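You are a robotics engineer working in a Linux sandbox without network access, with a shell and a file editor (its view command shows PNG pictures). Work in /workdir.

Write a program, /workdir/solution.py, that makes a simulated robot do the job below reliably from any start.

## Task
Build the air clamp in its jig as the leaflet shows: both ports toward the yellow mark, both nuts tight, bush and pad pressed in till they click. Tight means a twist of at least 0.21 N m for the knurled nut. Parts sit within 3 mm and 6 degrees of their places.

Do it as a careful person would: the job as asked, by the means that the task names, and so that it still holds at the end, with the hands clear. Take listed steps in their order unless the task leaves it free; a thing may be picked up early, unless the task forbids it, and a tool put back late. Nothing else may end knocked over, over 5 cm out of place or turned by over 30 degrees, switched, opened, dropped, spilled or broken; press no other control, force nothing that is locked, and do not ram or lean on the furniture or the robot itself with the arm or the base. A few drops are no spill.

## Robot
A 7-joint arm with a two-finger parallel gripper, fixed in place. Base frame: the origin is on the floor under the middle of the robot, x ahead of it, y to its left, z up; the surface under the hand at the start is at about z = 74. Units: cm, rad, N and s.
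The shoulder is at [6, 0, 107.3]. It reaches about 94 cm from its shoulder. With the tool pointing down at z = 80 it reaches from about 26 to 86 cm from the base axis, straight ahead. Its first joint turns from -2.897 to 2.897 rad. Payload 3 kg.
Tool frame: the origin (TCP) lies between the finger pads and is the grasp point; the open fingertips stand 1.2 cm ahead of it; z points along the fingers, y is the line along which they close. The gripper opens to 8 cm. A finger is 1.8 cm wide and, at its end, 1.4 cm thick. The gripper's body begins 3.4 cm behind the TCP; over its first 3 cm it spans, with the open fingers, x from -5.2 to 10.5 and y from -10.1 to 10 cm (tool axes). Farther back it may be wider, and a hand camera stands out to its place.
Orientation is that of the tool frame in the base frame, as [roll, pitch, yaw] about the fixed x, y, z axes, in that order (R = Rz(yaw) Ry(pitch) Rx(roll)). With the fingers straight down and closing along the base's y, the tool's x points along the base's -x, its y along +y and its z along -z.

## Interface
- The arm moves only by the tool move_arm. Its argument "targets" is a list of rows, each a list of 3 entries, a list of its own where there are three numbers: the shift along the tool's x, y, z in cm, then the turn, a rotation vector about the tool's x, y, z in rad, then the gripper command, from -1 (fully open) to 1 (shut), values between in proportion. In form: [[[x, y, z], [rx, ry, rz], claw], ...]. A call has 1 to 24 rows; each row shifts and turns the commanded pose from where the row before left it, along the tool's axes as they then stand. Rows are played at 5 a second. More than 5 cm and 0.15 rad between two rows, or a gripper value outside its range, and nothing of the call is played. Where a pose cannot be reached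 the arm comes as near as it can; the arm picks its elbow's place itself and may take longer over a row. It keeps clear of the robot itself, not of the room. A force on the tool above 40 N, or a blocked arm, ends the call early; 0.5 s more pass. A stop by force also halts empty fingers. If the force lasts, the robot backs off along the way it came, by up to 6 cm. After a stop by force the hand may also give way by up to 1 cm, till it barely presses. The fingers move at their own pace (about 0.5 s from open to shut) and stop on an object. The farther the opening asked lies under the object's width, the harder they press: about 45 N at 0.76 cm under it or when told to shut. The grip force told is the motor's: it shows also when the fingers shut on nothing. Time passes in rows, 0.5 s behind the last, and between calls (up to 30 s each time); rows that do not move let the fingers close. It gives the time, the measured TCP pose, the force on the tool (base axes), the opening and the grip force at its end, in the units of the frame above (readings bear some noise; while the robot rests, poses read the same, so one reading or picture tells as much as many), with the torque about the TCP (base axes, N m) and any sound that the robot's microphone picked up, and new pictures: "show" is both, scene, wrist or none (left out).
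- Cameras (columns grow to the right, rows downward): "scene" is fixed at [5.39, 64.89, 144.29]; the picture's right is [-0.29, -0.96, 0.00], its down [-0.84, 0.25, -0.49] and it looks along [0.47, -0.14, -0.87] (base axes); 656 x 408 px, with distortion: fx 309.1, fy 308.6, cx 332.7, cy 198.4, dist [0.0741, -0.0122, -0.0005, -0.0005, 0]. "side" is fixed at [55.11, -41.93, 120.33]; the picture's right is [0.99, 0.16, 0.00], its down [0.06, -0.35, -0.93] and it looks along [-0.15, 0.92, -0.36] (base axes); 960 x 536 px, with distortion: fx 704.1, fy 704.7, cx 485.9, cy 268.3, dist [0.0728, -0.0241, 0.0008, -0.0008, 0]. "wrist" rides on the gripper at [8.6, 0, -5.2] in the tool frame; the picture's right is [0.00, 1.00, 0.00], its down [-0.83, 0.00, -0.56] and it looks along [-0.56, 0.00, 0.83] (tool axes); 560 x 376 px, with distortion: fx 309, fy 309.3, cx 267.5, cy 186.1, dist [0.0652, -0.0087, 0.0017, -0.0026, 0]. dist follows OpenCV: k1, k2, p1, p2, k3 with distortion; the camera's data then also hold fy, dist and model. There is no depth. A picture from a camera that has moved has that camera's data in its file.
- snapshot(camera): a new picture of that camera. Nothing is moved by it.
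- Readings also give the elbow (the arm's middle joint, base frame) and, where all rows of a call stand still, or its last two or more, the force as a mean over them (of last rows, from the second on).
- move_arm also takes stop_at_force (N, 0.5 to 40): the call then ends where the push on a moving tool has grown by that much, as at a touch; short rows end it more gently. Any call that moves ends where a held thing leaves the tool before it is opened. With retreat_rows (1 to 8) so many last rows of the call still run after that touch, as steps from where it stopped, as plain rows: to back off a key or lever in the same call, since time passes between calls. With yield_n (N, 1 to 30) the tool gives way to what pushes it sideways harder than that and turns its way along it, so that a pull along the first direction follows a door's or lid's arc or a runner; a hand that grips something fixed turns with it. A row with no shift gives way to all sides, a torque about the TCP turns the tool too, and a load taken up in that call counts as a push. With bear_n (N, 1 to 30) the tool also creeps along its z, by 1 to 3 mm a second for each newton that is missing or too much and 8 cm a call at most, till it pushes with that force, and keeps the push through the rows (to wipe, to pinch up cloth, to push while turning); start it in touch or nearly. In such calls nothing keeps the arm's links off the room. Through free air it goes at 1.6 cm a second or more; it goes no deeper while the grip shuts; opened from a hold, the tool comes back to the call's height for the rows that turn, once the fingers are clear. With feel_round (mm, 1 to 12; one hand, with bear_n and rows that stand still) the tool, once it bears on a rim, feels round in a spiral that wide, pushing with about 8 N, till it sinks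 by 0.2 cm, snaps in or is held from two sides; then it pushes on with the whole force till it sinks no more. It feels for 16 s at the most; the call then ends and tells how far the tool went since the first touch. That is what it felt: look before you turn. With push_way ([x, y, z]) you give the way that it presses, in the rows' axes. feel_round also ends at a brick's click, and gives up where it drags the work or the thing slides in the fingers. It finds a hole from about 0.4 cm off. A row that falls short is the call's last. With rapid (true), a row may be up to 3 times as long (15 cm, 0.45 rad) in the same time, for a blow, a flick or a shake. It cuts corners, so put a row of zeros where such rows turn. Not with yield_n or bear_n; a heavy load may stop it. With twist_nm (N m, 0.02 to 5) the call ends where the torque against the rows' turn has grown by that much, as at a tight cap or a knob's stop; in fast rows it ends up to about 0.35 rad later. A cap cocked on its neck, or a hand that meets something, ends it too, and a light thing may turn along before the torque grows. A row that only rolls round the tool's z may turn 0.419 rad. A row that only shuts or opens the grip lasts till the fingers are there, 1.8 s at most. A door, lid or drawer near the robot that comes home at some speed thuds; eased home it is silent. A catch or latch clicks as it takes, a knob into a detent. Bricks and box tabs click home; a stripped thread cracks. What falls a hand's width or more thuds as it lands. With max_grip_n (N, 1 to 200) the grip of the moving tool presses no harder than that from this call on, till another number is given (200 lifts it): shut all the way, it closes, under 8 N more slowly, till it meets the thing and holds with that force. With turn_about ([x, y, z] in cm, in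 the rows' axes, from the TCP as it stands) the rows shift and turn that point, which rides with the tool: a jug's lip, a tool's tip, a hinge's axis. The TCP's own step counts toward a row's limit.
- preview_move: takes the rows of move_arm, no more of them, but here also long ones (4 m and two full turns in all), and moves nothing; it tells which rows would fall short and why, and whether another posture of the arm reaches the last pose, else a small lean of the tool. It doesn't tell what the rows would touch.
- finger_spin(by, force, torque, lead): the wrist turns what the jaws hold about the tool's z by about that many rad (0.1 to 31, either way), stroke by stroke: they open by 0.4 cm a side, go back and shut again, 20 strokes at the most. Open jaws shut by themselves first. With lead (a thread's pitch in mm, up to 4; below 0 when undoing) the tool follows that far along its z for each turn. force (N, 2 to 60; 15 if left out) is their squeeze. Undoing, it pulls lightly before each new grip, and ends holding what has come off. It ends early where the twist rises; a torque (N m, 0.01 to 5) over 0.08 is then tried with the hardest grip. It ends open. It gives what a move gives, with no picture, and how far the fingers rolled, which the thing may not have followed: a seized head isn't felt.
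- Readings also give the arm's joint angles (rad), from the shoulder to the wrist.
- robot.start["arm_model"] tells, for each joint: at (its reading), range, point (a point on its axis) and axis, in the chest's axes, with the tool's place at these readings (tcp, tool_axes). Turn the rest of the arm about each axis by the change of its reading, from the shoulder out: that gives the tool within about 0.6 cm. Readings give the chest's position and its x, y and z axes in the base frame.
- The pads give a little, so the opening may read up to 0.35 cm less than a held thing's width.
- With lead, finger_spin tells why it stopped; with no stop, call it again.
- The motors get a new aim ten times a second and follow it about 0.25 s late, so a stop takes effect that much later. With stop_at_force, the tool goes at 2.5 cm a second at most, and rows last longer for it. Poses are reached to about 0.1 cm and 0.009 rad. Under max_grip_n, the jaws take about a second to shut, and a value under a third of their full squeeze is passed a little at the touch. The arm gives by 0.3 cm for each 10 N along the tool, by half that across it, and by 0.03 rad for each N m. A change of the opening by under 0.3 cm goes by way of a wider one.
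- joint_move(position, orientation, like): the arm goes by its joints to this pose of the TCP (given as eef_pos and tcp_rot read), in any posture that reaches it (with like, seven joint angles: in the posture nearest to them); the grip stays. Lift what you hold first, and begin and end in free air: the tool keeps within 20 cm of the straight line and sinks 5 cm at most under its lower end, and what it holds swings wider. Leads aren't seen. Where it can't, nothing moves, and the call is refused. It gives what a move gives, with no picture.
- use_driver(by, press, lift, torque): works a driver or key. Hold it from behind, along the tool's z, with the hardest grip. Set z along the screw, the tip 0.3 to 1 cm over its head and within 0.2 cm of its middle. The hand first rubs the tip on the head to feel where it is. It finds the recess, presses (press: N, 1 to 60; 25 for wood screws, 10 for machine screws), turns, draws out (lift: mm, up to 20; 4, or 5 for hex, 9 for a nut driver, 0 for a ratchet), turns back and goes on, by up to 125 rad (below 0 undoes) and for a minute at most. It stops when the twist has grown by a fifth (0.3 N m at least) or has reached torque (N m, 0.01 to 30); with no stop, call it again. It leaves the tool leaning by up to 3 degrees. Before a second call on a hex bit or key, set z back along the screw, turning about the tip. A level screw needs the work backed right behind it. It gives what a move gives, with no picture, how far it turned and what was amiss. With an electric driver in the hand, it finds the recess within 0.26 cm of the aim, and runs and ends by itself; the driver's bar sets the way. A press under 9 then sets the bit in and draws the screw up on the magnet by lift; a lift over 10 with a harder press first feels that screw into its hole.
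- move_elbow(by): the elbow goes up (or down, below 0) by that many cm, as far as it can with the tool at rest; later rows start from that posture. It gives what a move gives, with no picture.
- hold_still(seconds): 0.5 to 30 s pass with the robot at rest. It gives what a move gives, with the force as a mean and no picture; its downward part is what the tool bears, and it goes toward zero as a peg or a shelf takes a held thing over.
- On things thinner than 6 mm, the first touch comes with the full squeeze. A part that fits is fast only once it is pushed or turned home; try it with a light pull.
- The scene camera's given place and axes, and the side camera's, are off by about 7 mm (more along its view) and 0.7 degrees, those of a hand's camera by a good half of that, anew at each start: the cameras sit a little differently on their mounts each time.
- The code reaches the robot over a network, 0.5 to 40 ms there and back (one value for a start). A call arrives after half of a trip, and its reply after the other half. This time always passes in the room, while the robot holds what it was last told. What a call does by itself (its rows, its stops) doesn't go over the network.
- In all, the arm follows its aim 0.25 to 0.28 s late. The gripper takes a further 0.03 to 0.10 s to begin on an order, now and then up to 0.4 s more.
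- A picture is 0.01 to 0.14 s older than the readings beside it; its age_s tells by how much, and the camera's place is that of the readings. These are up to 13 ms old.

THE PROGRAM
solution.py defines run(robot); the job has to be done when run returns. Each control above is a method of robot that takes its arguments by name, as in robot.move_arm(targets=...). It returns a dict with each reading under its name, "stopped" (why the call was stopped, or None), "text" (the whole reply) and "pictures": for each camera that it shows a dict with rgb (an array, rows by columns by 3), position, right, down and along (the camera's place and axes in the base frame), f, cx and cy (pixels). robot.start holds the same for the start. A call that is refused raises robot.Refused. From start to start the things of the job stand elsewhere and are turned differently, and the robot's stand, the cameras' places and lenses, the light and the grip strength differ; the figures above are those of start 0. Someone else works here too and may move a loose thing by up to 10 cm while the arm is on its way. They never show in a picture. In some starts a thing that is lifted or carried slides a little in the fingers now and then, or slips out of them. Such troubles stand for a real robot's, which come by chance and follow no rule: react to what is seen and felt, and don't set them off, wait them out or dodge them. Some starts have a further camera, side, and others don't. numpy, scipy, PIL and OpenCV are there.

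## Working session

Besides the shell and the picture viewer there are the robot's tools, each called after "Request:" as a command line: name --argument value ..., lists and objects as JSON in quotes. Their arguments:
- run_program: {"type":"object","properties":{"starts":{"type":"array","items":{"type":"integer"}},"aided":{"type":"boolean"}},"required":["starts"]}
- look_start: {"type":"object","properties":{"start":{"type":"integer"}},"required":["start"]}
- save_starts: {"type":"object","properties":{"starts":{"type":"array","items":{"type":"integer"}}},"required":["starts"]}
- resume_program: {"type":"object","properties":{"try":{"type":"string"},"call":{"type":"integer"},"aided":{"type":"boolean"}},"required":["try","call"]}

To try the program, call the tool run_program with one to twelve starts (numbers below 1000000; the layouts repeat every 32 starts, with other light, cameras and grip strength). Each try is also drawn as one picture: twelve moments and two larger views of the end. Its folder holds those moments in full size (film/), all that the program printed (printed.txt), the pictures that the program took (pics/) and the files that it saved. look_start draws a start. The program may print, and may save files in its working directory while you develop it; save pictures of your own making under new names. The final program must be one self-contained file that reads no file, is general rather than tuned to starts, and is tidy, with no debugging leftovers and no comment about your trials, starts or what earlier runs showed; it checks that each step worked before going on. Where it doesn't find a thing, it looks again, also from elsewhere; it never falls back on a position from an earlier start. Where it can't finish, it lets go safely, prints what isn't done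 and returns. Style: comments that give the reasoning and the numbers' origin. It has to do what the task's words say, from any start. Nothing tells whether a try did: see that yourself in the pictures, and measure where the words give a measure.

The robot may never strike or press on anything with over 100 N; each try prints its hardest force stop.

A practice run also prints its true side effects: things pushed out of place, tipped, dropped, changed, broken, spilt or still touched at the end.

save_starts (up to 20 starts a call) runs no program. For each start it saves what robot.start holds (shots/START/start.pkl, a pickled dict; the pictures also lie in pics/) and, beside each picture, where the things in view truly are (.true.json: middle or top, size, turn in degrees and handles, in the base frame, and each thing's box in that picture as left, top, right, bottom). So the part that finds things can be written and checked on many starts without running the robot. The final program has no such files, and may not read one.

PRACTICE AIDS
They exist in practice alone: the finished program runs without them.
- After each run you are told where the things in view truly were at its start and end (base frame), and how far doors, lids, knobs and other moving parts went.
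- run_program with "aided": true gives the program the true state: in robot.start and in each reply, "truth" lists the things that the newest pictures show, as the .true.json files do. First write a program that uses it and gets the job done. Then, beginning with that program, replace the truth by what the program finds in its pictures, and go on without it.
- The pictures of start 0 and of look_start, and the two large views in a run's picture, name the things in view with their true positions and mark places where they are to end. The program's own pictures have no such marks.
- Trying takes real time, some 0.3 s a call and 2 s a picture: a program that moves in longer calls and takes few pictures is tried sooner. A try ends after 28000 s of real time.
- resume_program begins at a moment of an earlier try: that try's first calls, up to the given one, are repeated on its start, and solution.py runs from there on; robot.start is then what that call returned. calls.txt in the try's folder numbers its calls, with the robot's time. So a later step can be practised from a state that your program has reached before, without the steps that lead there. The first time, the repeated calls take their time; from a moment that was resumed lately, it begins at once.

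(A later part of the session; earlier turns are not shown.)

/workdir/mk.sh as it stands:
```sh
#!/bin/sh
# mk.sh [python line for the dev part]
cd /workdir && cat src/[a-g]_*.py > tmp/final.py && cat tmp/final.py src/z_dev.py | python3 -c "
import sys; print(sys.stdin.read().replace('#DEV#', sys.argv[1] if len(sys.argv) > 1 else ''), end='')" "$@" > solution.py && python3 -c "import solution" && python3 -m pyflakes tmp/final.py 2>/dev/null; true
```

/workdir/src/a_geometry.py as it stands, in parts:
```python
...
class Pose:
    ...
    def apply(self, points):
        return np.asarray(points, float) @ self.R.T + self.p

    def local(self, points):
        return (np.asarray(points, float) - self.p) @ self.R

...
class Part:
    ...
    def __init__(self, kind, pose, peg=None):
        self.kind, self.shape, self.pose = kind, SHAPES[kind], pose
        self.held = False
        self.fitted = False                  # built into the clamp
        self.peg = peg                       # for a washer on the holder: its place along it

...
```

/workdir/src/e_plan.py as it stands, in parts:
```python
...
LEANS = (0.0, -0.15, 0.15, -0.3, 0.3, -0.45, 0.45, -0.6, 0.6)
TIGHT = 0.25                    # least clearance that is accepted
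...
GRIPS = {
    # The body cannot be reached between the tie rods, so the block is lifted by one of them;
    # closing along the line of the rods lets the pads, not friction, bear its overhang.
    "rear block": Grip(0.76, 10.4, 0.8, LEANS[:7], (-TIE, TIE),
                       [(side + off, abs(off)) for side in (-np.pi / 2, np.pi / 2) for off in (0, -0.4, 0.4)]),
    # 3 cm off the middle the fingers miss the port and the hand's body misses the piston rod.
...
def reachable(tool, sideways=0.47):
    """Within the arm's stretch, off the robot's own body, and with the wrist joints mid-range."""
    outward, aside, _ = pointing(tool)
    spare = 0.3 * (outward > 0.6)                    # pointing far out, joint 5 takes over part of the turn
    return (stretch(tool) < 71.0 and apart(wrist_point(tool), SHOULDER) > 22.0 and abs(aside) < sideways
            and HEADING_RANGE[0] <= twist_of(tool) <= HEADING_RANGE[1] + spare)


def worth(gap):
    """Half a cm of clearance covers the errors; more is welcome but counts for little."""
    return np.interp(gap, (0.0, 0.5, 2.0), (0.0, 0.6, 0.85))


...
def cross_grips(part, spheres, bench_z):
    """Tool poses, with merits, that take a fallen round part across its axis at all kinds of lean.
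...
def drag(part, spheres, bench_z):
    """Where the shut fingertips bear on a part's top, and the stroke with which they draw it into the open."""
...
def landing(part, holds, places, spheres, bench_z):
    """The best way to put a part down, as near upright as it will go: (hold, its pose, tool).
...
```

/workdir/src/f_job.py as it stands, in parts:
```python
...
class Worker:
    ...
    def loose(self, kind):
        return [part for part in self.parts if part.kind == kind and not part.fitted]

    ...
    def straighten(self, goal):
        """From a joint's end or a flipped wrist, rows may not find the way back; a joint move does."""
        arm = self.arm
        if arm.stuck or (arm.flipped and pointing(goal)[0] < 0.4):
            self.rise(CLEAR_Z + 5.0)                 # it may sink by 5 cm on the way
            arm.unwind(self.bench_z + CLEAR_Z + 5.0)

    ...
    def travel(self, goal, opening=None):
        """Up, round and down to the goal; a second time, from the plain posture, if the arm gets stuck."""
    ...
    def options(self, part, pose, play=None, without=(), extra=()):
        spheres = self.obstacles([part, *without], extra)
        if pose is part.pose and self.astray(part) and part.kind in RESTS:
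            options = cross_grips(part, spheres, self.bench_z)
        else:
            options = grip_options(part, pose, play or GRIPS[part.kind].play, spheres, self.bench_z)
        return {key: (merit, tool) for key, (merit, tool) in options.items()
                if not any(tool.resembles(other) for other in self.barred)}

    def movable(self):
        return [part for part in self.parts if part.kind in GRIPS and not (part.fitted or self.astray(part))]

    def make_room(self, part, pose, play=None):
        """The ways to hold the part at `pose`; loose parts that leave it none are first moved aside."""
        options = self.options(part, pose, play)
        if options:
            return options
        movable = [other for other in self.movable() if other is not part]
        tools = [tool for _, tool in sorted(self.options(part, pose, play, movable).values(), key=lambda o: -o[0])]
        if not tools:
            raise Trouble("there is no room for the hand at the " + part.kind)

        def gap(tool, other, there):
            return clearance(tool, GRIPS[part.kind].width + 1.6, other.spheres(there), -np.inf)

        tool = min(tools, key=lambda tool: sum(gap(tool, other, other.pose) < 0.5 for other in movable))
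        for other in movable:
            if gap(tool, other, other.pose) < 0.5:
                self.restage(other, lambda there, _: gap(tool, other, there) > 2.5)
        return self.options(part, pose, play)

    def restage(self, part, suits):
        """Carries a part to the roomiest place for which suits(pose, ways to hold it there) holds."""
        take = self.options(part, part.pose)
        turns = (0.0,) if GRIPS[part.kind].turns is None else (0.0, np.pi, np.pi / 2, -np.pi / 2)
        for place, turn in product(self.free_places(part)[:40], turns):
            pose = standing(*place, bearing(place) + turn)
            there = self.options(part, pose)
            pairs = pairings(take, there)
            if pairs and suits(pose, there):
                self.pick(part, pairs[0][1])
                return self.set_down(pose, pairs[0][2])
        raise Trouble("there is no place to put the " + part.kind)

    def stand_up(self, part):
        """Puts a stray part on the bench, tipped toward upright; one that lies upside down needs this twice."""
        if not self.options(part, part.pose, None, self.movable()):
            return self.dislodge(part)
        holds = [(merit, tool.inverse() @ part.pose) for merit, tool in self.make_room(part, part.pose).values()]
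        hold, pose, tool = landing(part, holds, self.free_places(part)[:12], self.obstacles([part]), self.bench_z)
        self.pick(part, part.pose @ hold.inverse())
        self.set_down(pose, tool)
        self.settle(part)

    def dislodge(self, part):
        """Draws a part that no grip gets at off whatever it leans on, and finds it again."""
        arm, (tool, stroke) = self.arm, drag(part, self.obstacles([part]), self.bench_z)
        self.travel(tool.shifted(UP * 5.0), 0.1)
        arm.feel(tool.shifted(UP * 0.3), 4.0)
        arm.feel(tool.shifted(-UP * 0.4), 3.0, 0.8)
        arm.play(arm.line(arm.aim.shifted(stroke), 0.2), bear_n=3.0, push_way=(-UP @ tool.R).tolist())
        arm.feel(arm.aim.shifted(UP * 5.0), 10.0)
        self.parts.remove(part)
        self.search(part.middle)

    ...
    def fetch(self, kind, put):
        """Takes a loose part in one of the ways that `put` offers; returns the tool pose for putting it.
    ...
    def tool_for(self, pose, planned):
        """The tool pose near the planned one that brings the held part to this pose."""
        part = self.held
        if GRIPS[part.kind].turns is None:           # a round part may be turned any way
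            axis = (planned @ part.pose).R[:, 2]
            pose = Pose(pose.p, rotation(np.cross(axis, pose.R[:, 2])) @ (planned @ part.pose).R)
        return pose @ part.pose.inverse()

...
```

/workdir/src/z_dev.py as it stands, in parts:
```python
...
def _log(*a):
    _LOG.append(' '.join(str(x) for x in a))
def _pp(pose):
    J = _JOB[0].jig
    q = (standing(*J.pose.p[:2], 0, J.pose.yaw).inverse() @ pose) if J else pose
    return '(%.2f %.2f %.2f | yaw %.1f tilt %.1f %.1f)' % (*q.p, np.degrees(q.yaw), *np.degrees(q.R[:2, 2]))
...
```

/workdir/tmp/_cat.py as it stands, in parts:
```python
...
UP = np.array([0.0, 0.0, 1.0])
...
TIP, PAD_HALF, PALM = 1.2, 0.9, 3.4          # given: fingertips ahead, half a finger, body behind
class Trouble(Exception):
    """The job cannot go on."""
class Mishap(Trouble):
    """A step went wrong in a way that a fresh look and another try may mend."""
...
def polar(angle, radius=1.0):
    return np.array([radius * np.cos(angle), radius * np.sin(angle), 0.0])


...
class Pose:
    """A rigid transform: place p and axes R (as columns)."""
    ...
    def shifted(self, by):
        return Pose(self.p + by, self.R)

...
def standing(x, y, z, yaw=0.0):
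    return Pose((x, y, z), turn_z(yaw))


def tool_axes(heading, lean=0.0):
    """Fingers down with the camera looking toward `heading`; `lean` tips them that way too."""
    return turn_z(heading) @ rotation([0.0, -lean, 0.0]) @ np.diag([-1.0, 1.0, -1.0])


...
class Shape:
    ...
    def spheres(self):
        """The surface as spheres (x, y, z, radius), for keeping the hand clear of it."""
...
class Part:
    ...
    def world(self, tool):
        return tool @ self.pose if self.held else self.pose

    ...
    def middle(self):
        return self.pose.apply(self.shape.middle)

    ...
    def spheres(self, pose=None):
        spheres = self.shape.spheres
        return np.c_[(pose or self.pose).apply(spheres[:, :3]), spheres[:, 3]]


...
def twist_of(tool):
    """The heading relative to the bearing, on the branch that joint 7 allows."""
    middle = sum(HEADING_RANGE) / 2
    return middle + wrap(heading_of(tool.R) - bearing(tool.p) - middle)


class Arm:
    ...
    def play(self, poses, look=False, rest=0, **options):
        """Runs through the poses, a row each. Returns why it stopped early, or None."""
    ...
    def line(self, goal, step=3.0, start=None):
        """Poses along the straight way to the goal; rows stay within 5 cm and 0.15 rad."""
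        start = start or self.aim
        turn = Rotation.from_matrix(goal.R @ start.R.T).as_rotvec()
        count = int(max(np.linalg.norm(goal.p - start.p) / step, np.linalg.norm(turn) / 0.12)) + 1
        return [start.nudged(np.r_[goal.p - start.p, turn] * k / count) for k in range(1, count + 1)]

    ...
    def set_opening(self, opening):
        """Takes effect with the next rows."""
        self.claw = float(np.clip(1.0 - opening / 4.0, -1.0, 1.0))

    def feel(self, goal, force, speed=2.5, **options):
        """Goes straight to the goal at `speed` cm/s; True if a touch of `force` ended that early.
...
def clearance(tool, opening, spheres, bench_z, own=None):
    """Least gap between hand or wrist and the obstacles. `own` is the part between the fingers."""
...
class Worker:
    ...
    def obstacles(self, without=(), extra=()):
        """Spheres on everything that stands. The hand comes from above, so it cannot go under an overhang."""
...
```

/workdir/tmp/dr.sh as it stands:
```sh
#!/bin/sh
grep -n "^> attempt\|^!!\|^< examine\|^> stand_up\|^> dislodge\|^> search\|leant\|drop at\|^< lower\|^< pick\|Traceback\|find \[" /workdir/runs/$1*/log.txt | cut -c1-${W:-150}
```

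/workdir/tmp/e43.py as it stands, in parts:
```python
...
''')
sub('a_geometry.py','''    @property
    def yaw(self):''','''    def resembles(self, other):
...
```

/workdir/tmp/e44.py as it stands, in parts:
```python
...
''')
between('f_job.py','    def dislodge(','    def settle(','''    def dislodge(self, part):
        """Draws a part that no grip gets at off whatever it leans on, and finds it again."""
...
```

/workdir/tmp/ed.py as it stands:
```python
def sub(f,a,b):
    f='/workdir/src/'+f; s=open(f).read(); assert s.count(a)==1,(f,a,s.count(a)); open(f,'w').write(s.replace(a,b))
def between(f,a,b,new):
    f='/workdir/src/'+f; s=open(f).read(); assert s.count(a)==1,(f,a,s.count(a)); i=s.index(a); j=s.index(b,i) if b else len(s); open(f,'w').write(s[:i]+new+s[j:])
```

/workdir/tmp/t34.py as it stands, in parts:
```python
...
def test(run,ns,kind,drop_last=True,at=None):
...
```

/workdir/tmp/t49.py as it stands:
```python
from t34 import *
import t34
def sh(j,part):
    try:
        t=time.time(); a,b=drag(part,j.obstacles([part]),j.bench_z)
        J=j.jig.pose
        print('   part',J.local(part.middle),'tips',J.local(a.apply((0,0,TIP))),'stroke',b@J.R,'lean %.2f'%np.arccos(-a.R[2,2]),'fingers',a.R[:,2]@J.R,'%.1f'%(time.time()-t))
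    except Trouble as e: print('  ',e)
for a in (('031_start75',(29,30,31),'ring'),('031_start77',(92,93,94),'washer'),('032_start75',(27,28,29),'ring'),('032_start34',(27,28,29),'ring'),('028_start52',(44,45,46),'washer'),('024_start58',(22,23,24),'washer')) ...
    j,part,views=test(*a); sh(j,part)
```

```bash
cd /workdir/tmp; cat > e45.py <<'E'
from ed import *
between('e_plan.py','def drag(','def landing(','''def drag(part, spheres, bench_z):
    """Where the shut fingertips bear on a part's top, and the stroke with which they draw it into the open."""
    own, walls = part.spheres(), spheres[spheres[:, 2] > part.floor + 0.3]
    top = own[own[:, 2] > own[:, 2].max() - 0.2, :3].mean(0)

    def room(stroke):
        return sum(np.hypot(*(walls[:, :3] - part.middle - k * stroke)[:, :2].T).min() / k for k in (0.3, 1.0))

    def gap(tool):
        return min(clearance(tool, 0.0, spheres, bench_z, own), 1.0) if reachable(tool) else 0.0

    axes = [(tool_axes(k * np.pi / 18, lean), lean) for lean in GRIPS["ring"].leans for k in range(36)]
    tools = [Pose(top - R @ (PAD_HALF * np.sign(lean), 0.0, TIP), R) for R, lean in axes]      # lowest edge on the top
    tools = [tool for tool in sorted(tools, key=gap, reverse=True) if gap(tool) > TIGHT]
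    for stroke, tool in product(sorted((polar(k * np.pi / 6, 2.8) for k in range(12)), key=room)[::-1], tools):
        if gap(tool.shifted(stroke)) > TIGHT:
            return tool, stroke
    raise Trouble("the " + part.kind + " has lodged where the fingers cannot get at it")


''')
E
python3 e45.py; python3 t49.py | cut -c1-200 | grep -v places
```

```text
   part [-0.56  0.31  4.36] tips [0.36 0.27 5.82] stroke [-1.98 -1.98  0.  ] lean 0.85 fingers [ 0.07  0.75 -0.66] 1.9
   part [-2.43 -2.12 13.2 ] tips [-2.43 -2.12 13.4 ] stroke [-1.98 -1.98  0.  ] lean 0.00 fingers [ 0.  0. -1.] 2.3
   the ring has lodged where the fingers cannot get at it
   part [-2.54  0.41  3.75] tips [-1.57  0.72  5.08] stroke [-0.73 -2.7   0.  ] lean 0.85 fingers [-0.07  0.75 -0.66] 2.7
   part [21.3  12.78  1.15] tips [20.42 12.86  2.4 ] stroke [-2.7   0.73  0.  ] lean 0.15 fingers [-0.15  0.01 -0.99] 1.5
   part [-8.52 10.8   0.86] tips [-8.38 10.98  1.81] stroke [0.73 2.7  0.  ] lean 0.15 fingers [ 0.01  0.15 -0.99] 2.5
```

```bash
cd /workdir/tmp; cat > e46.py <<'E'
from ed import *
sub('e_plan.py','''    tools = [Pose(top - R @ (PAD_HALF * np.sign(lean), 0.0, TIP), R) for R, lean in axes]      # lowest edge on the top
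''','''    tools = [Pose(spot - R @ (PAD_HALF * np.sign(lean), 0.0, TIP), R)            # their lowest edge is on the spot
             for spot in (np.r_[part.middle[:2], top[2] - 0.2], top) for R, lean in axes]
''')
sub('f_job.py','arm.feel(tool.shifted(-UP * 0.4), 3.0, 0.8)','arm.feel(tool.shifted(-UP * 0.6), 3.0, 0.8)')
sub('f_job.py','arm.feel(tool.shifted(UP * 0.3), 4.0)','arm.feel(tool.shifted(UP * 0.5), 4.0)')
E
python3 e46.py; python3 t49.py | cut -c1-200 | grep -v places
cd ..; python3 - <<'E'
s=open('src/z_dev.py').read()
s+='''def _rplace(j, spots):
    """lets a ring go at an awkward spot of the jig"""
    k = getattr(j, '_rp', 0)
    if k >= len(spots): return
    j._rp = k + 1
    pose = j.jig.pose @ standing(*spots[k])
    for z in np.arange(0, 4, 0.4):
        put = j.options(j.loose('ring')[0], pose.shifted(UP * z), 0.3, j.movable())
        if put: break
    pose = pose.shifted(UP * z)
    put = j.make_room(j.loose('ring')[0], pose, 0.3); tool = j.fetch('ring', put)
    j.travel(j.tool_for(pose.shifted(UP * 3), tool)); j.arm.feel(j.tool_for(pose, tool), 4.0)
    part = j.held; _log('   drop at', _pp(part.world(j.arm.tool)))
    j.arm.set_opening(3.6); j.arm.play([], rest=4)
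    j.parts.remove(part); j.held = None
    j.arm.play(j.arm.line(j.arm.aim.shifted(UP * 4.0)))
    raise Mishap('dropped on purpose')
'''
open('src/z_dev.py','w').write(s)
E
./mk.sh "Assembly.steps = lambda self: [('room', self.clear_site), ('rear', self.rear_block), ('ring', partial(_rplace, self, [(-0.6, 0.3, 4.3), (-2.5, 0.4, 3.7), (-3.0, -4.1, 1.9)]))]"
```

```text
   part [-0.56  0.31  4.36] tips [0.36 0.27 5.82] stroke [-1.98 -1.98  0.  ] lean 0.85 fingers [ 0.07  0.75 -0.66] 5.2
   part [-2.43 -2.12 13.2 ] tips [-3.16 -2.63 13.34] stroke [-1.98 -1.98  0.  ] lean 0.15 fingers [-0.12 -0.09 -0.99] 5.7
   part [-3.01 -4.27  1.84] tips [-3.08 -3.46  2.82] stroke [-0.72 -2.71  0.  ] lean 0.45 fingers [-0.04  0.43 -0.9 ] 4.5
   part [-2.54  0.41  3.75] tips [-1.57  0.72  5.08] stroke [-0.73 -2.7   0.  ] lean 0.85 fingers [-0.07  0.75 -0.66] 4.6
   part [21.3  12.78  1.15] tips [20.42 12.86  2.2 ] stroke [-2.7   0.73  0.  ] lean 0.15 fingers [-0.15  0.01 -0.99] 3.5
   part [-8.52 10.8   0.86] tips [-8.29 11.66  1.61] stroke [0.73 2.7  0.  ] lean 0.15 fingers [ 0.04  0.14 -0.99] 4.8
```

Request:
run_program --starts '[75,34,44,49]'

```text
start 75: the program ran to its end; ended at 756 s after 255 calls; force stops 0; side effects: none; picture: runs/033_start75/film.png
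truly, at the start (base frame, cm): rear end block middle [27.4, 76.3, 80.6], turned 136.0 degrees; buffer ring middle [2.8, 59.8, 74.4], turned 61.0 degrees; cylinder barrel middle [4.4, 79.4, 78.0], turned 128.0 degrees; piston rod middle [12.1, 42.6, 80.3], turned 42.0 degrees; stroke spacer middle [10.6, 54.7, 75.0], turned -133.0 degrees; buffer ring middle [43.9, 51.8, 74.4], turned 40.0 degrees; front end block middle [62.5, 47.7, 75.3], turned 130.0 degrees; flat washer middle [36.9, 61.5, 76.0], turned -31.0 degrees; flat washer middle [40.7, 59.2, 76.0], turned -31.0 degrees; rod bush middle [16.9, 70.0, 75.1], turned -132.0 degrees; pressure pad middle [21.1, 48.7, 75.0], turned -30.0 degrees; knurled nut middle [26.0, 33.4, 74.9], turned 108.0 degrees; knurled nut middle [22.6, 41.4, 74.9], turned -58.0 degrees
truly, at the end (base frame, cm): rear end block middle [28.1, 55.6, 81.6], turned -45.0 degrees; buffer ring middle [31.8, 62.4, 74.4], turned -2.0 degrees; cylinder barrel middle [4.4, 79.4, 78.0], turned 128.0 degrees; piston rod middle [12.1, 42.6, 80.3], turned 42.0 degrees; stroke spacer middle [10.6, 54.7, 75.0], turned -133.0 degrees; buffer ring middle [40.3, 36.6, 74.4], turned -26.0 degrees; front end block middle [62.5, 47.7, 75.3], turned 130.0 degrees; flat washer middle [36.9, 61.5, 76.0], turned -31.0 degrees; flat washer middle [40.7, 59.2, 76.0], turned -31.0 degrees; rod bush middle [16.9, 70.0, 75.1], turned -132.0 degrees; pressure pad middle [21.1, 48.7, 75.0], turned -30.0 degrees; knurled nut middle [26.0, 33.4, 74.9], turned 108.0 degrees; knurled nut middle [22.6, 41.4, 74.9], turned -58.0 degrees; washer holder middle [38.8, 60.3, 75.2], turned -31.0 degrees; leaflet middle [48.7, 78.4, 87.3], turned -44.0 degrees
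ring: dropped on purpose.
ring: dropped on purpose.
ring: dropped on purpose.

start 34: the program ran to its end; ended at 495 s after 174 calls; force stops 0; side effects: none; picture: runs/033_start34/film.png
truly, at the start (base frame, cm): rear end block middle [40.9, 68.0, 80.6], turned -42.0 degrees; buffer ring middle [51.8, 25.8, 74.4], turned -60.0 degrees; cylinder barrel middle [51.5, 59.4, 78.0], turned -4.0 degrees; piston rod middle [34.6, 36.5, 80.3], turned 99.0 degrees; stroke spacer middle [50.4, 33.1, 75.0], turned 48.0 degrees; buffer ring middle [27.9, 47.1, 74.4], turned -91.0 degrees; front end block middle [66.9, 11.7, 75.3], turned -143.0 degrees; flat washer middle [63.6, 50.6, 76.0], turned -45.0 degrees; flat washer middle [66.7, 47.5, 76.0], turned -45.0 degrees; rod bush middle [37.9, 53.6, 75.1], turned -79.0 degrees; pressure pad middle [73.2, 24.1, 75.0], turned 25.0 degrees; knurled nut middle [75.2, 34.1, 74.9], turned 78.0 degrees; knurled nut middle [63.2, 25.4, 74.9], turned 92.0 degrees
truly, at the end (base frame, cm): rear end block middle [56.3, 41.5, 81.6], turned -45.0 degrees; buffer ring middle [61.5, 64.2, 74.4], turned 76.0 degrees; cylinder barrel middle [51.5, 59.4, 78.0], turned -4.0 degrees; piston rod middle [34.6, 36.5, 80.3], turned 99.0 degrees; stroke spacer middle [50.4, 33.1, 75.0], turned 48.0 degrees; buffer ring middle [29.1, 48.8, 74.4], turned -67.0 degrees; front end block middle [66.9, 11.7, 75.3], turned -143.0 degrees; flat washer middle [63.6, 50.6, 76.0], turned -45.0 degrees; flat washer middle [66.7, 47.5, 76.0], turned -45.0 degrees; rod bush middle [37.9, 53.6, 75.1], turned -79.0 degrees; pressure pad middle [73.2, 24.1, 75.0], turned 25.0 degrees; knurled nut middle [75.2, 34.1, 74.9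], turned 78.0 degrees; knurled nut middle [63.2, 25.4, 74.9], turned 92.0 degrees; washer holder middle [65.2, 49.1, 75.2], turned -45.0 degrees
ring: dropped on purpose.
ring: dropped on purpose.
ring: dropped on purpose.

start 44: the program ran to its end; ended at 383 s after 124 calls; force stops 0; side effects: none; picture: runs/033_start44/film.png
truly, at the start (base frame, cm): rear end block middle [29.2, 43.0, 80.6], turned 90.0 degrees; buffer ring middle [45.2, 66.1, 74.4], turned -59.0 degrees; cylinder barrel middle [40.9, 47.1, 78.0], turned 150.0 degrees; piston rod middle [49.0, 30.2, 80.3], turned -173.0 degrees; stroke spacer middle [51.2, 51.2, 75.0], turned 84.0 degrees; buffer ring middle [44.4, 53.5, 74.4], turned 8.0 degrees; front end block middle [74.2, 28.8, 75.3], turned -130.0 degrees; flat washer middle [57.9, 55.9, 76.0], turned -5.0 degrees; flat washer middle [62.2, 55.5, 76.0], turned -5.0 degrees; rod bush middle [60.9, 26.7, 75.1], turned 85.0 degrees; pressure pad middle [51.7, 23.9, 75.0], turned 86.0 degrees; knurled nut middle [46.1, 42.6, 74.9], turned -20.0 degrees; knurled nut middle [66.1, 32.8, 74.9], turned -8.0 degrees
truly, at the end (base frame, cm): rear end block middle [56.3, 41.5, 81.6], turned -45.0 degrees; buffer ring middle [59.0, 49.6, 74.4], turned -69.0 degrees; cylinder barrel middle [40.9, 47.1, 78.0], turned 150.0 degrees; piston rod middle [49.0, 30.2, 80.3], turned -173.0 degrees; stroke spacer middle [66.1, 15.4, 75.0], turned 8.0 degrees; buffer ring middle [56.2, 44.4, 77.8], turned -151.0 degrees; front end block middle [74.2, 28.8, 75.3], turned -130.0 degrees; flat washer middle [57.9, 55.9, 76.0], turned -5.0 degrees; flat washer middle [62.2, 55.5, 76.0], turned -5.0 degrees; rod bush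 middle [60.9, 26.7, 75.1], turned 85.0 degrees; pressure pad middle [51.7, 23.9, 75.0], turned 86.0 degrees; knurled nut middle [46.1, 42.6, 74.9], turned -20.0 degrees; knurled nut middle [66.1, 32.8, 74.9], turned -8.0 degrees; washer holder middle [60.1, 55.7, 75.2], turned -5.0 degrees; leaflet middle [77.8, 63.0, 87.3], turned -50.0 degrees
ring: dropped on purpose.
ring: dropped on purpose.
Stopped: the ring has lodged where the fingers cannot get at it. Not done: ring.

start 49: the program ran to its end; ended at 336 s after 106 calls; force stops 0; side effects: none; picture: runs/033_start49/film.png
truly, at the start (base frame, cm): rear end block middle [35.7, 56.5, 80.6], turned 62.0 degrees; buffer ring middle [48.1, 18.6, 74.4], turned -132.0 degrees; cylinder barrel middle [26.5, 60.1, 78.0], turned -134.0 degrees; piston rod middle [16.0, 57.4, 80.3], turned 178.0 degrees; stroke spacer middle [54.6, 32.8, 75.0], turned 45.0 degrees; buffer ring middle [33.0, 67.0, 74.4], turned 22.0 degrees; front end block middle [57.9, 26.1, 75.3], turned -131.0 degrees; flat washer middle [52.8, 47.5, 76.0], turned -64.0 degrees; flat washer middle [54.8, 43.6, 76.0], turned -64.0 degrees; rod bush middle [33.5, 34.0, 75.1], turned 114.0 degrees; pressure pad middle [26.3, 45.0, 75.0], turned 10.0 degrees; knurled nut middle [28.8, 26.9, 74.9], turned 47.0 degrees; knurled nut middle [53.7, 13.0, 74.9], turned -155.0 degrees; washer holder middle [53.8, 45.6, 75.2], turned -64.0 degrees
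truly, at the end (base frame, cm): rear end block middle [42.2, 41.5, 81.6], turned -45.0 degrees; buffer ring middle [52.4, 26.2, 74.4], turned 175.0 degrees; cylinder barrel middle [26.5, 60.1, 78.0], turned -134.0 degrees; piston rod middle [16.0, 57.4, 80.3], turned 178.0 degrees; stroke spacer middle [54.6, 32.8, 75.0], turned 45.0 degrees; buffer ring middle [41.6, 45.4, 77.4], turned 9.0 degrees; front end block middle [57.9, 26.1, 75.3], turned -131.0 degrees; flat washer middle [52.8, 47.5, 76.0], turned -64.0 degrees; flat washer middle [54.8, 43.6, 76.0], turned -64.0 degrees; rod bush middle [33.5, 34.0, 75.1], turned 114.0 degrees; pressure pad middle [26.3, 45.0, 75.0], turned 10.0 degrees; knurled nut middle [28.8, 26.9, 74.9], turned 47.0 degrees; knurled nut middle [53.7, 13.0, 74.9], turned -155.0 degrees; leaflet middle [62.6, 61.9, 87.3], turned -35.0 degrees; washer holder middle [53.8, 45.6, 75.2], turned -64.0 degrees
ring: stopped on the way: stopped in row 10: the held thing left the tool; the commanded pose is now the measured one.
ring: dropped on purpose.
Stopped: the ring has lodged where the fingers cannot get at it. Not done: ring.
```

```bash
cd /workdir; for s in 75 34 44 49; do echo == $s; W=140 tmp/dr.sh 033_start$s | grep -v "find \[\|search\|< pick\|< lower" | tail -n +3;  done; grep -A9 "^> dislodge" runs/033_start75/log.txt | grep "feel\|bear\|stop_at" | cut -c1-230; grep -c leant runs/033*/log.txt
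```

```text
== 75
58:> attempt ring @31
78:   drop at (-0.57 0.31 81.41 | yaw -109.6 tilt 0.1 0.1)
101:< examine ('ring', '(-2.00 1.22 77.37 | yaw 133.2 tilt -14.5 7.9)', 'tilt 0.29 az 1.86') v27
103:> stand_up ring 
104:> dislodge ring 
132:< examine ('ring', '(-3.32 2.26 76.99 | yaw 45.1 tilt 0.0 0.0)', 'tilt 0.00 az 0.00') v33
134:> stand_up ring 
135:> dislodge ring 
164:< examine ('ring', '(-3.00 3.41 76.09 | yaw 104.5 tilt 1.5 40.8)', 'tilt 0.79 az 0.75') v39
166:> stand_up ring 
205:< examine ('ring', '(21.74 -5.84 74.02 | yaw 45.1 tilt 0.0 0.0)', 'tilt 0.00 az 0.00') v46
224:   drop at (-2.62 0.40 81.19 | yaw -69.1 tilt 0.1 0.1)
247:< examine ('ring', '(-2.54 0.85 77.34 | yaw 45.2 tilt -11.9 6.0)', 'tilt 0.24 az 1.89') v55
249:> stand_up ring 
250:> dislodge ring 
278:< examine ('ring', '(-1.31 1.57 77.43 | yaw 121.5 tilt -14.2 10.2)', 'tilt 0.31 az 1.73') v61
280:> stand_up ring 
281:> dislodge ring 
307:< examine ('ring', '(-2.20 6.54 74.02 | yaw 44.8 tilt 0.0 0.0)', 'tilt 0.00 az 0.00') v67
327:   drop at (-2.96 -4.06 76.81 | yaw -20.1 tilt -0.2 0.0)
352:< examine ('ring', '(-2.52 -5.38 75.02 | yaw 45.3 tilt 0.0 0.0)', 'tilt 0.00 az 0.00') v76
354:> stand_up ring 
393:< examine ('ring', '(22.14 -5.67 74.02 | yaw 45.2 tilt 0.0 0.0)', 'tilt 0.00 az 0.00') v83
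== 34
58:> attempt ring @32
77:   drop at (-0.61 0.36 81.52 | yaw -50.2 tilt -0.0 -0.3)
106:< examine ('ring', '(-12.47 18.86 73.97 | yaw 44.9 tilt 0.0 0.0)', 'tilt 0.00 az 0.00') v27
127:   drop at (-2.49 0.42 80.95 | yaw -99.6 tilt -0.0 0.0)
150:< examine ('ring', '(-1.88 1.77 77.35 | yaw 123.5 tilt -11.7 7.8)', 'tilt 0.25 az 1.77') v36
152:> stand_up ring 
153:> dislodge ring 
181:< examine ('ring', '(-2.09 7.02 73.97 | yaw 44.8 tilt 0.0 0.0)', 'tilt 0.00 az 0.00') v42
203:   drop at (-3.03 -4.05 76.73 | yaw -160.0 tilt -0.2 -0.0)
231:< examine ('ring', '(-2.94 -5.48 74.97 | yaw 45.4 tilt 0.0 0.0)', 'tilt 0.00 az 0.00') v51
233:> stand_up ring 
274:< examine ('ring', '(-24.42 -14.98 73.97 | yaw 110.4 tilt 0.0 0.0)', 'tilt 0.00 az 0.00') v58
== 44
85:> attempt ring @44
104:   drop at (-0.53 0.39 81.18 | yaw 30.4 tilt -0.1 -0.3)
129:< examine ('ring', '(-3.96 3.22 76.16 | yaw 85.6 tilt 0.4 44.1)', 'tilt 0.88 az 0.78') v31
131:> stand_up ring 
132:> dislodge ring 
157:< examine ('ring', '(-3.86 6.75 73.99 | yaw 44.9 tilt 0.0 0.0)', 'tilt 0.00 az 0.00') v37
178:   drop at (-2.47 0.31 80.85 | yaw -90.8 tilt -0.1 0.0)
201:< examine ('ring', '(-2.05 1.06 77.34 | yaw 126.9 tilt -11.4 7.4)', 'tilt 0.24 az 1.78') v46
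203:> stand_up ring 
204:> dislodge ring 
205:!! dislodge the ring has lodged where the fingers cannot get at it
206:!! stand_up the ring has lodged where the fingers cannot get at it
207:!! recover the ring has lodged where the fingers cannot get at it
208:!! attempt the ring has lodged where the fingers cannot get at it
== 49
53:> attempt ring @27
91:< examine ('ring', '(18.01 -4.42 73.98 | yaw 45.6 tilt 0.0 0.0)', 'tilt 0.00 az 0.00') v27
112:   drop at (-2.42 0.50 80.83 | yaw 30.2 tilt 0.1 0.1)
137:< examine ('ring', '(-2.31 0.41 77.37 | yaw -179.6 tilt -14.5 5.1)', 'tilt 0.27 az 2.01') v36
139:> stand_up ring 
140:> dislodge ring 
168:< examine ('ring', '(-3.22 1.46 76.96 | yaw 45.2 tilt 0.0 0.0)', 'tilt 0.00 az 0.00') v42
170:> stand_up ring 
171:> dislodge ring 
172:!! dislodge the ring has lodged where the fingers cannot get at it
173:!! stand_up the ring has lodged where the fingers cannot get at it
174:!! recover the ring has lodged where the fingers cannot get at it
175:!! attempt the ring has lodged where the fingers cannot get at it
   #63 t218 move_arm 13 {'stop_at_force': 4.0} -> -2.08 1.11 80.21  F[-0.  0.  1.]  op 0.00  aim[-0.03  0.1   0.09]
   #64 t219 move_arm 8 {'stop_at_force': 3.0} -> -2.09 1.13 79.94  F[-1. -0. -0.]  op 0.00 stopped in row 4: the force on the tool changed by as much as was asked; the commanded pose now lies on the row's line, as far along as the
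   #65 t222 move_arm 14 {'bear_n': 3.0, 'push_way': [0.5646424733950353, 0.0, 0.8253356149096782]} -> -3.90 3.10 79.10  F[1. 0. 1.] h-1.65 Mz0.04 op 0.00  aim[-0.19  0.09  0.84]
   #66 t226 move_arm 14 {'stop_at_force': 10.0} -> -3.95 3.11 84.01  F[-1. -1.  0.]  op 0.00  aim[-0.15  0.07  0.93]
   #87 t288 move_arm 12 {'stop_at_force': 4.0} -> -3.20 2.16 79.63  F[-0.  0. -1.]  op 0.01  aim[-0.08  0.05 -0.05]
   #88 t290 move_arm 8 {'stop_at_force': 3.0} -> -3.21 2.17 79.31  F[-1. -1.  0.]  op 0.01 stopped in row 5: the force on the tool changed by as much as was asked; the commanded pose now lies on the row's line, as far along as the
   #89 t293 move_arm 15 {'bear_n': 3.0, 'push_way': [-0.5646424733950353, 0.0, 0.8253356149096782]} -> -2.58 4.90 78.59  F[ 1. -0.  0.] h2.18 Mz0.01 op 0.01  aim[0.02 0.01 0.72]
   #90 t296 move_arm 14 {'stop_at_force': 10.0} -> -2.54 4.92 83.54  F[ 0. -0. -1.]  op 0.01  aim[-0.02 -0.    0.77]
   #161 t506 move_arm 12 {'stop_at_force': 4.0} -> -1.79 0.62 80.35  F[0. 0. 0.]  op 0.01  aim[ 0.06 -0.02  0.01]
   #162 t508 move_arm 8 {'stop_at_force': 3.0} -> -1.79 0.63 79.94  F[-0.  0.  1.]  op 0.01 stopped in row 6: the force on the tool changed by as much as was asked; the commanded pose now lies on the row's line, as far along as th
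   #163 t511 move_arm 15 {'bear_n': 3.0, 'push_way': [-0.7512804051402927, 0.0, 0.6599831458849823]} -> 0.88 1.29 79.87  F[-2.  2.  3.] h1.48 Mz0.01 op 0.01  aim[0.1  0.03 0.07]
   #164 t514 move_arm 14 {'stop_at_force': 10.0} -> 1.00 1.31 84.83  F[0. 0. 0.]  op 0.01  aim[-0.02  0.01  0.11]
   #183 t570 move_arm 12 {'stop_at_force': 4.0} -> -1.49 1.53 80.51  F[ 1. -1.  0.]  op 0.00  aim[ 0.08  0.05 -0.13]
   #184 t572 move_arm 8 {'stop_at_force': 3.0} -> -1.46 1.56 79.94  F[-0.  0.  1.]  op 0.00 stopped in row 6: the force on the tool changed by as much as was asked; the commanded pose now lies on the row's line, as far along as th
   #185 t575 move_arm 14 {'bear_n': 3.0, 'push_way': [0.5646424733950353, 0.0, 0.8253356149096782]} -> -3.48 3.62 78.60  F[ 0.  0. -0.] h-1.49 Mz0.01 op 0.00  aim[ 0.1  -0.06  1.34]
   #186 t578 move_arm 14 {'stop_at_force': 10.0} -> -3.39 3.69 83.60  F[ 0. -1.  0.]  op 0.00  aim[ 0.01 -0.13  1.34]
runs/033_start34/log.txt:0
runs/033_start44/log.txt:0
runs/033_start49/log.txt:0
runs/033_start75/log.txt:0
```

```bash
cd /workdir/tmp; cat > t50.py <<'E'
from t34 import *
for a in (('033_start44',(44,45,46),'ring'),('033_start49',(40,41,42),'ring')):
    j,part,views=test(*a)
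    own=part.spheres(); top = own[own[:, 2] > own[:, 2].max() - 0.2, :3].mean(0); J=j.jig.pose
    for name,sp in (('all',j.obstacles([part])),('fixed',j.obstacles([part,*j.movable()]))):
      for lean in (0,-0.3,-0.45,-0.6,-0.72,-0.85,-1.0,-1.15):
        res=[]
        for spot in (np.r_[part.middle[:2], top[2] - 0.2], top):
          for k in range(36):
            R=tool_axes(k*np.pi/18,lean); t=Pose(spot - R @ (PAD_HALF * np.sign(lean), 0.0, TIP), R)
            res.append((round(clearance(t,0,sp,j.bench_z,own),2),bool(reachable(t)),round(float(twist_of(t)),2)))
        print(name,lean,sorted(res)[-2:],max(r for r in res if r[1]))
E
python3 t50.py | cut -c1-200 | sed 's/np.float64//g'
```

```text
033_start44 (44, 45, 46) places [[56.2, 44.1, 77.0], [56.2, 44.2, 75.0]] -> middle [56.21 44.38 77.73] tilt 0.24 floor 76.99 sup 0.94/0.96 options 0 best [] 8.2s
all 0 [(-0.54, False, -1.58), (-0.52, True, -1.06)] (-0.52, True, -1.06)
all -0.3 [(-0.46, False, -1.94), (-0.43, False, -1.95)] (-0.77, True, -1.43)
all -0.45 [(-0.46, True, -0.03), (-0.17, True, 0.15)] (-0.17, True, 0.15)
all -0.6 [(0.1, False, 0.15), (0.28, False, -0.03)] (0.05, True, 0.32)
all -0.72 [(0.47, False, -0.01), (0.5, False, 0.16)] (-0.27, True, 3.13)
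all -0.85 [(0.85, False, 0.16), (1.13, False, -0.01)] (0.13, True, 3.13)
all -1.0 [(1.11, False, 0.16), (1.33, False, -0.01)] (-0.7, True, 2.6)
all -1.15 [(1.33, False, -0.01), (1.35, False, 0.16)] (-0.68, True, 2.6)
fixed 0 [(-0.54, False, -1.58), (-0.52, True, -1.06)] (-0.52, True, -1.06)
fixed -0.3 [(-0.46, False, -1.94), (-0.43, False, -1.95)] (-0.77, True, -1.43)
fixed -0.45 [(-0.46, True, -0.03), (-0.17, True, 0.15)] (-0.17, True, 0.15)
fixed -0.6 [(0.1, False, 0.15), (0.28, False, -0.03)] (0.05, True, 0.32)
fixed -0.72 [(0.47, False, -0.01), (0.5, False, 0.16)] (-0.27, True, 3.13)
fixed -0.85 [(0.85, False, 0.16), (1.13, False, -0.01)] (0.13, True, 3.13)
fixed -1.0 [(1.11, False, 0.16), (1.33, False, -0.01)] (0.84, True, 3.31)
fixed -1.15 [(1.33, False, -0.01), (1.35, False, 0.16)] ((0.77), True, 3.31)
033_start49 (40, 41, 42) places [[41.2, 45.1, 77.0], [41.5, 45.5, 75.0]] -> middle [41.54 45.36 77.36] tilt 0.00 floor 76.96 sup 0.94/0.76 options 0 best [] 5.4s
all 0 [(-1.7, True, 2.41), (-1.7, True, 2.41)] (-1.7, True, 2.41)
all -0.3 [(-0.55, True, -0.03), (-0.54, True, -0.03)] (-0.54, True, -0.03)
all -0.45 [(-0.29, True, 0.14), (-0.29, True, 0.14)] (-0.29, True, 0.14)
all -0.6 [(-0.12, True, 0.32), (-0.12, True, 0.32)] (-0.12, True, 0.32)
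all -0.72 [(-0.09, True, 0.49), (-0.05, True, 0.49)] (-0.05, True, 0.49)
all -0.85 [(-0.01, True, 0.49), (-0.01, True, 0.49)] (-0.01, True, 0.49)
all -1.0 [(0.37, True, -0.38), (0.38, True, -0.38)] (0.38, True, -0.38)
all -1.15 [(0.67, False, -0.55), (0.68, False, -0.55)] (-0.59, True, 3.28)
fixed 0 [(-1.7, True, 2.41), (-1.7, True, 2.41)] (-1.7, True, 2.41)
fixed -0.3 [(-0.55, True, -0.03), (-0.54, True, -0.03)] (-0.54, True, -0.03)
fixed -0.45 [(-0.29, True, 0.14), (-0.29, True, 0.14)] (-0.29, True, 0.14)
fixed -0.6 [(-0.12, True, 0.32), (-0.12, True, 0.32)] (-0.12, True, 0.32)
fixed -0.72 [(-0.09, True, 0.49), (-0.05, True, 0.49)] (-0.05, True, 0.49)
fixed -0.85 [(-0.01, True, 0.49), (-0.01, True, 0.49)] (-0.01, True, 0.49)
fixed -1.0 [(0.37, True, -0.38), (0.38, True, -0.38)] (0.38, True, -0.38)
fixed -1.15 [(0.67, False, -0.55), (0.68, False, -0.55)] (-0.59, True, 3.28)
```

```bash
cd /workdir/tmp; cat > e47.py <<'E'
from ed import *
between('e_plan.py','def drag(','def landing(','''def drags(part, spheres, bench_z):
    """Poses in which the shut fingertips bear on a part's top, for the stroke that best draws it into the open."""
    own, walls = part.spheres(), spheres[spheres[:, 2] > part.floor + 0.3]
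    top = own[own[:, 2] > own[:, 2].max() - 0.2, :3].mean(0)

    def room(stroke):
        return sum(np.hypot(*(walls[:, :3] - part.middle - k * stroke)[:, :2].T).min() / k for k in (0.3, 1.0))

    def gap(tool):
        return clearance(tool, 0.0, spheres, bench_z, own) if reachable(tool) else 0.0

    axes = [(tool_axes(k * np.pi / 18, lean), lean) for lean in (*LEANS, -0.85, -1.0) for k in range(36)]
    tools = [(Pose(spot - R @ (PAD_HALF * np.sign(lean), 0.0, TIP), R), lean)    # their lowest edge is on the spot
             for spot in (np.r_[part.middle[:2], top[2] - 0.2], top) for R, lean in axes]
    tools = [(start, tool, lean) for tool, lean in tools if (start := gap(tool)) > TIGHT]
    for stroke in sorted((polar(k * np.pi / 6, 2.8) for k in range(12)), key=room, reverse=True):
        options = {(k, *stroke): (worth(min(start, end)) - 0.3 * abs(lean), tool)
                   for k, (start, tool, lean) in enumerate(tools) if (end := gap(tool.shifted(stroke))) > TIGHT}
        if options:
            return options
    return {}


''')
sub('a_geometry.py','''        self.peg = peg  ''','''        self.lodged = False                  # lying where no grip gets at it
        self.peg = peg  ''')
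sub('f_job.py','''            options = cross_grips(part, spheres, self.bench_z)
''','''            options = (drags if part.lodged else cross_grips)(part, spheres, self.bench_z)
''')
between('f_job.py','    def make_room(','    def restage(','''    def make_room(self, part, pose, play=None):
        """The ways to get at the part at `pose`; loose parts that leave it none are first moved aside."""
        def gap(tool, other, there):
            return clearance(tool, GRIPS[part.kind].width + 1.6, other.spheres(there), -np.inf)

        for _ in range(3):
            options = self.options(part, pose, play)
            if options:
                return options
            movable = [other for other in self.movable() if other is not part]
            ways = sorted(self.options(part, pose, play, movable).values(), key=lambda way: -way[0])
            if not ways:
                break
            _, tool = min(ways, key=lambda way: sum(gap(way[1], other, other.pose) < 0.5 for other in movable))
            for other in movable:
                if gap(tool, other, other.pose) < 0.5:
                    self.restage(other, lambda there, _: gap(tool, other, there) > 2.5)
        raise Trouble("there is no room for the hand at the " + part.kind)

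''')
sub('f_job.py','''        if not self.options(part, part.pose, None, self.movable()):
            return self.dislodge(part)
''','''        part.lodged = not self.options(part, part.pose, None, self.movable())
        if part.lodged:
            return self.dislodge(part)
''')
sub('f_job.py','''        arm, (tool, stroke) = self.arm, drag(part, self.obstacles([part]), self.bench_z)
''','''        arm = self.arm
        (_, *stroke), (_, tool) = max(self.make_room(part, part.pose).items(), key=lambda option: option[1][0])
''')
E
python3 e47.py; python3 --version; cat > t49.py <<'E'
from t34 import *
def sh(j,part):
    t=time.time(); part.lodged=True
    for w in ((),j.movable()):
        o=j.options(part,part.pose,None,w)
        if not o: print('   none'); continue
        (_,*b),(_,a)=max(o.items(),key=lambda o:o[1][0]); J=j.jig.pose
        print('   part',J.local(part.middle),'tips',J.local(a.apply((0,0,TIP))),'stroke',np.array(b)@J.R,'lean %.2f'%np.arccos(-a.R[2,2]),'fingers',a.R[:,2]@J.R,'%.1f'%(time.time()-t)); break
for a in (('031_start75',(29,30,31),'ring'),('031_start77',(92,93,94),'washer'),('032_start75',(27,28,29),'ring'),('032_start34',(27,28,29),'ring'),('028_start52',(44,45,46),'washer'),('024_start58',(22,23,24),'washer'),('033_start44',(44,45,46),'ring'),('033_start49',(40,41,42),'ring')):
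    j,part,views=test(*a); sh(j,part)
E
python3 t49.py | cut -c1-200 | grep -v places
```

```text
Python 3.13.15
   part [-0.56  0.31  4.36] tips [0.26 0.27 5.82] stroke [-1.98 -1.98  0.  ] lean 0.85 fingers [-0.07  0.75 -0.66] 2.8
   part [-2.43 -2.12 13.2 ] tips [-2.43 -2.12 13.4 ] stroke [-1.98 -1.98  0.  ] lean 0.00 fingers [ 0.  0. -1.] 5.1
   part [-3.01 -4.27  1.84] tips [-3.08 -3.46  2.82] stroke [-0.72 -2.71  0.  ] lean 0.45 fingers [-0.04  0.43 -0.9 ] 3.0
   part [-2.54  0.41  3.75] tips [-1.56  0.61  5.16] stroke [-1.98 -1.98  0.  ] lean 1.00 fingers [-0.07  0.84 -0.54] 2.2
   part [21.3  12.78  1.15] tips [20.45 13.01  2.4 ] stroke [-2.7   0.73  0.  ] lean 0.15 fingers [-0.14  0.04 -0.99] 2.8
   part [-8.52 10.8   0.86] tips [-8.44 11.68  1.61] stroke [0.73 2.7  0.  ] lean 0.15 fingers [ 0.01  0.15 -0.99] 2.9
   none
   part [-2.13  1.11  3.74] tips [-1.18  1.03  5.19] stroke [-0.73 -2.7   0.  ] lean 1.00 fingers [-0.07  0.84 -0.54] 4.0
   part [-3.22  1.46  3.38] tips [-3.35  0.99  4.54] stroke [2.7  0.73 0.  ] lean 1.00 fingers [-0.22 -0.81 -0.54] 3.3
```

```bash
cd /workdir; ./mk.sh "SLIPS={'*':0.35,'rear block':0.1,'pad':0.3}; SEED=5"
```

```text
(no output)
```

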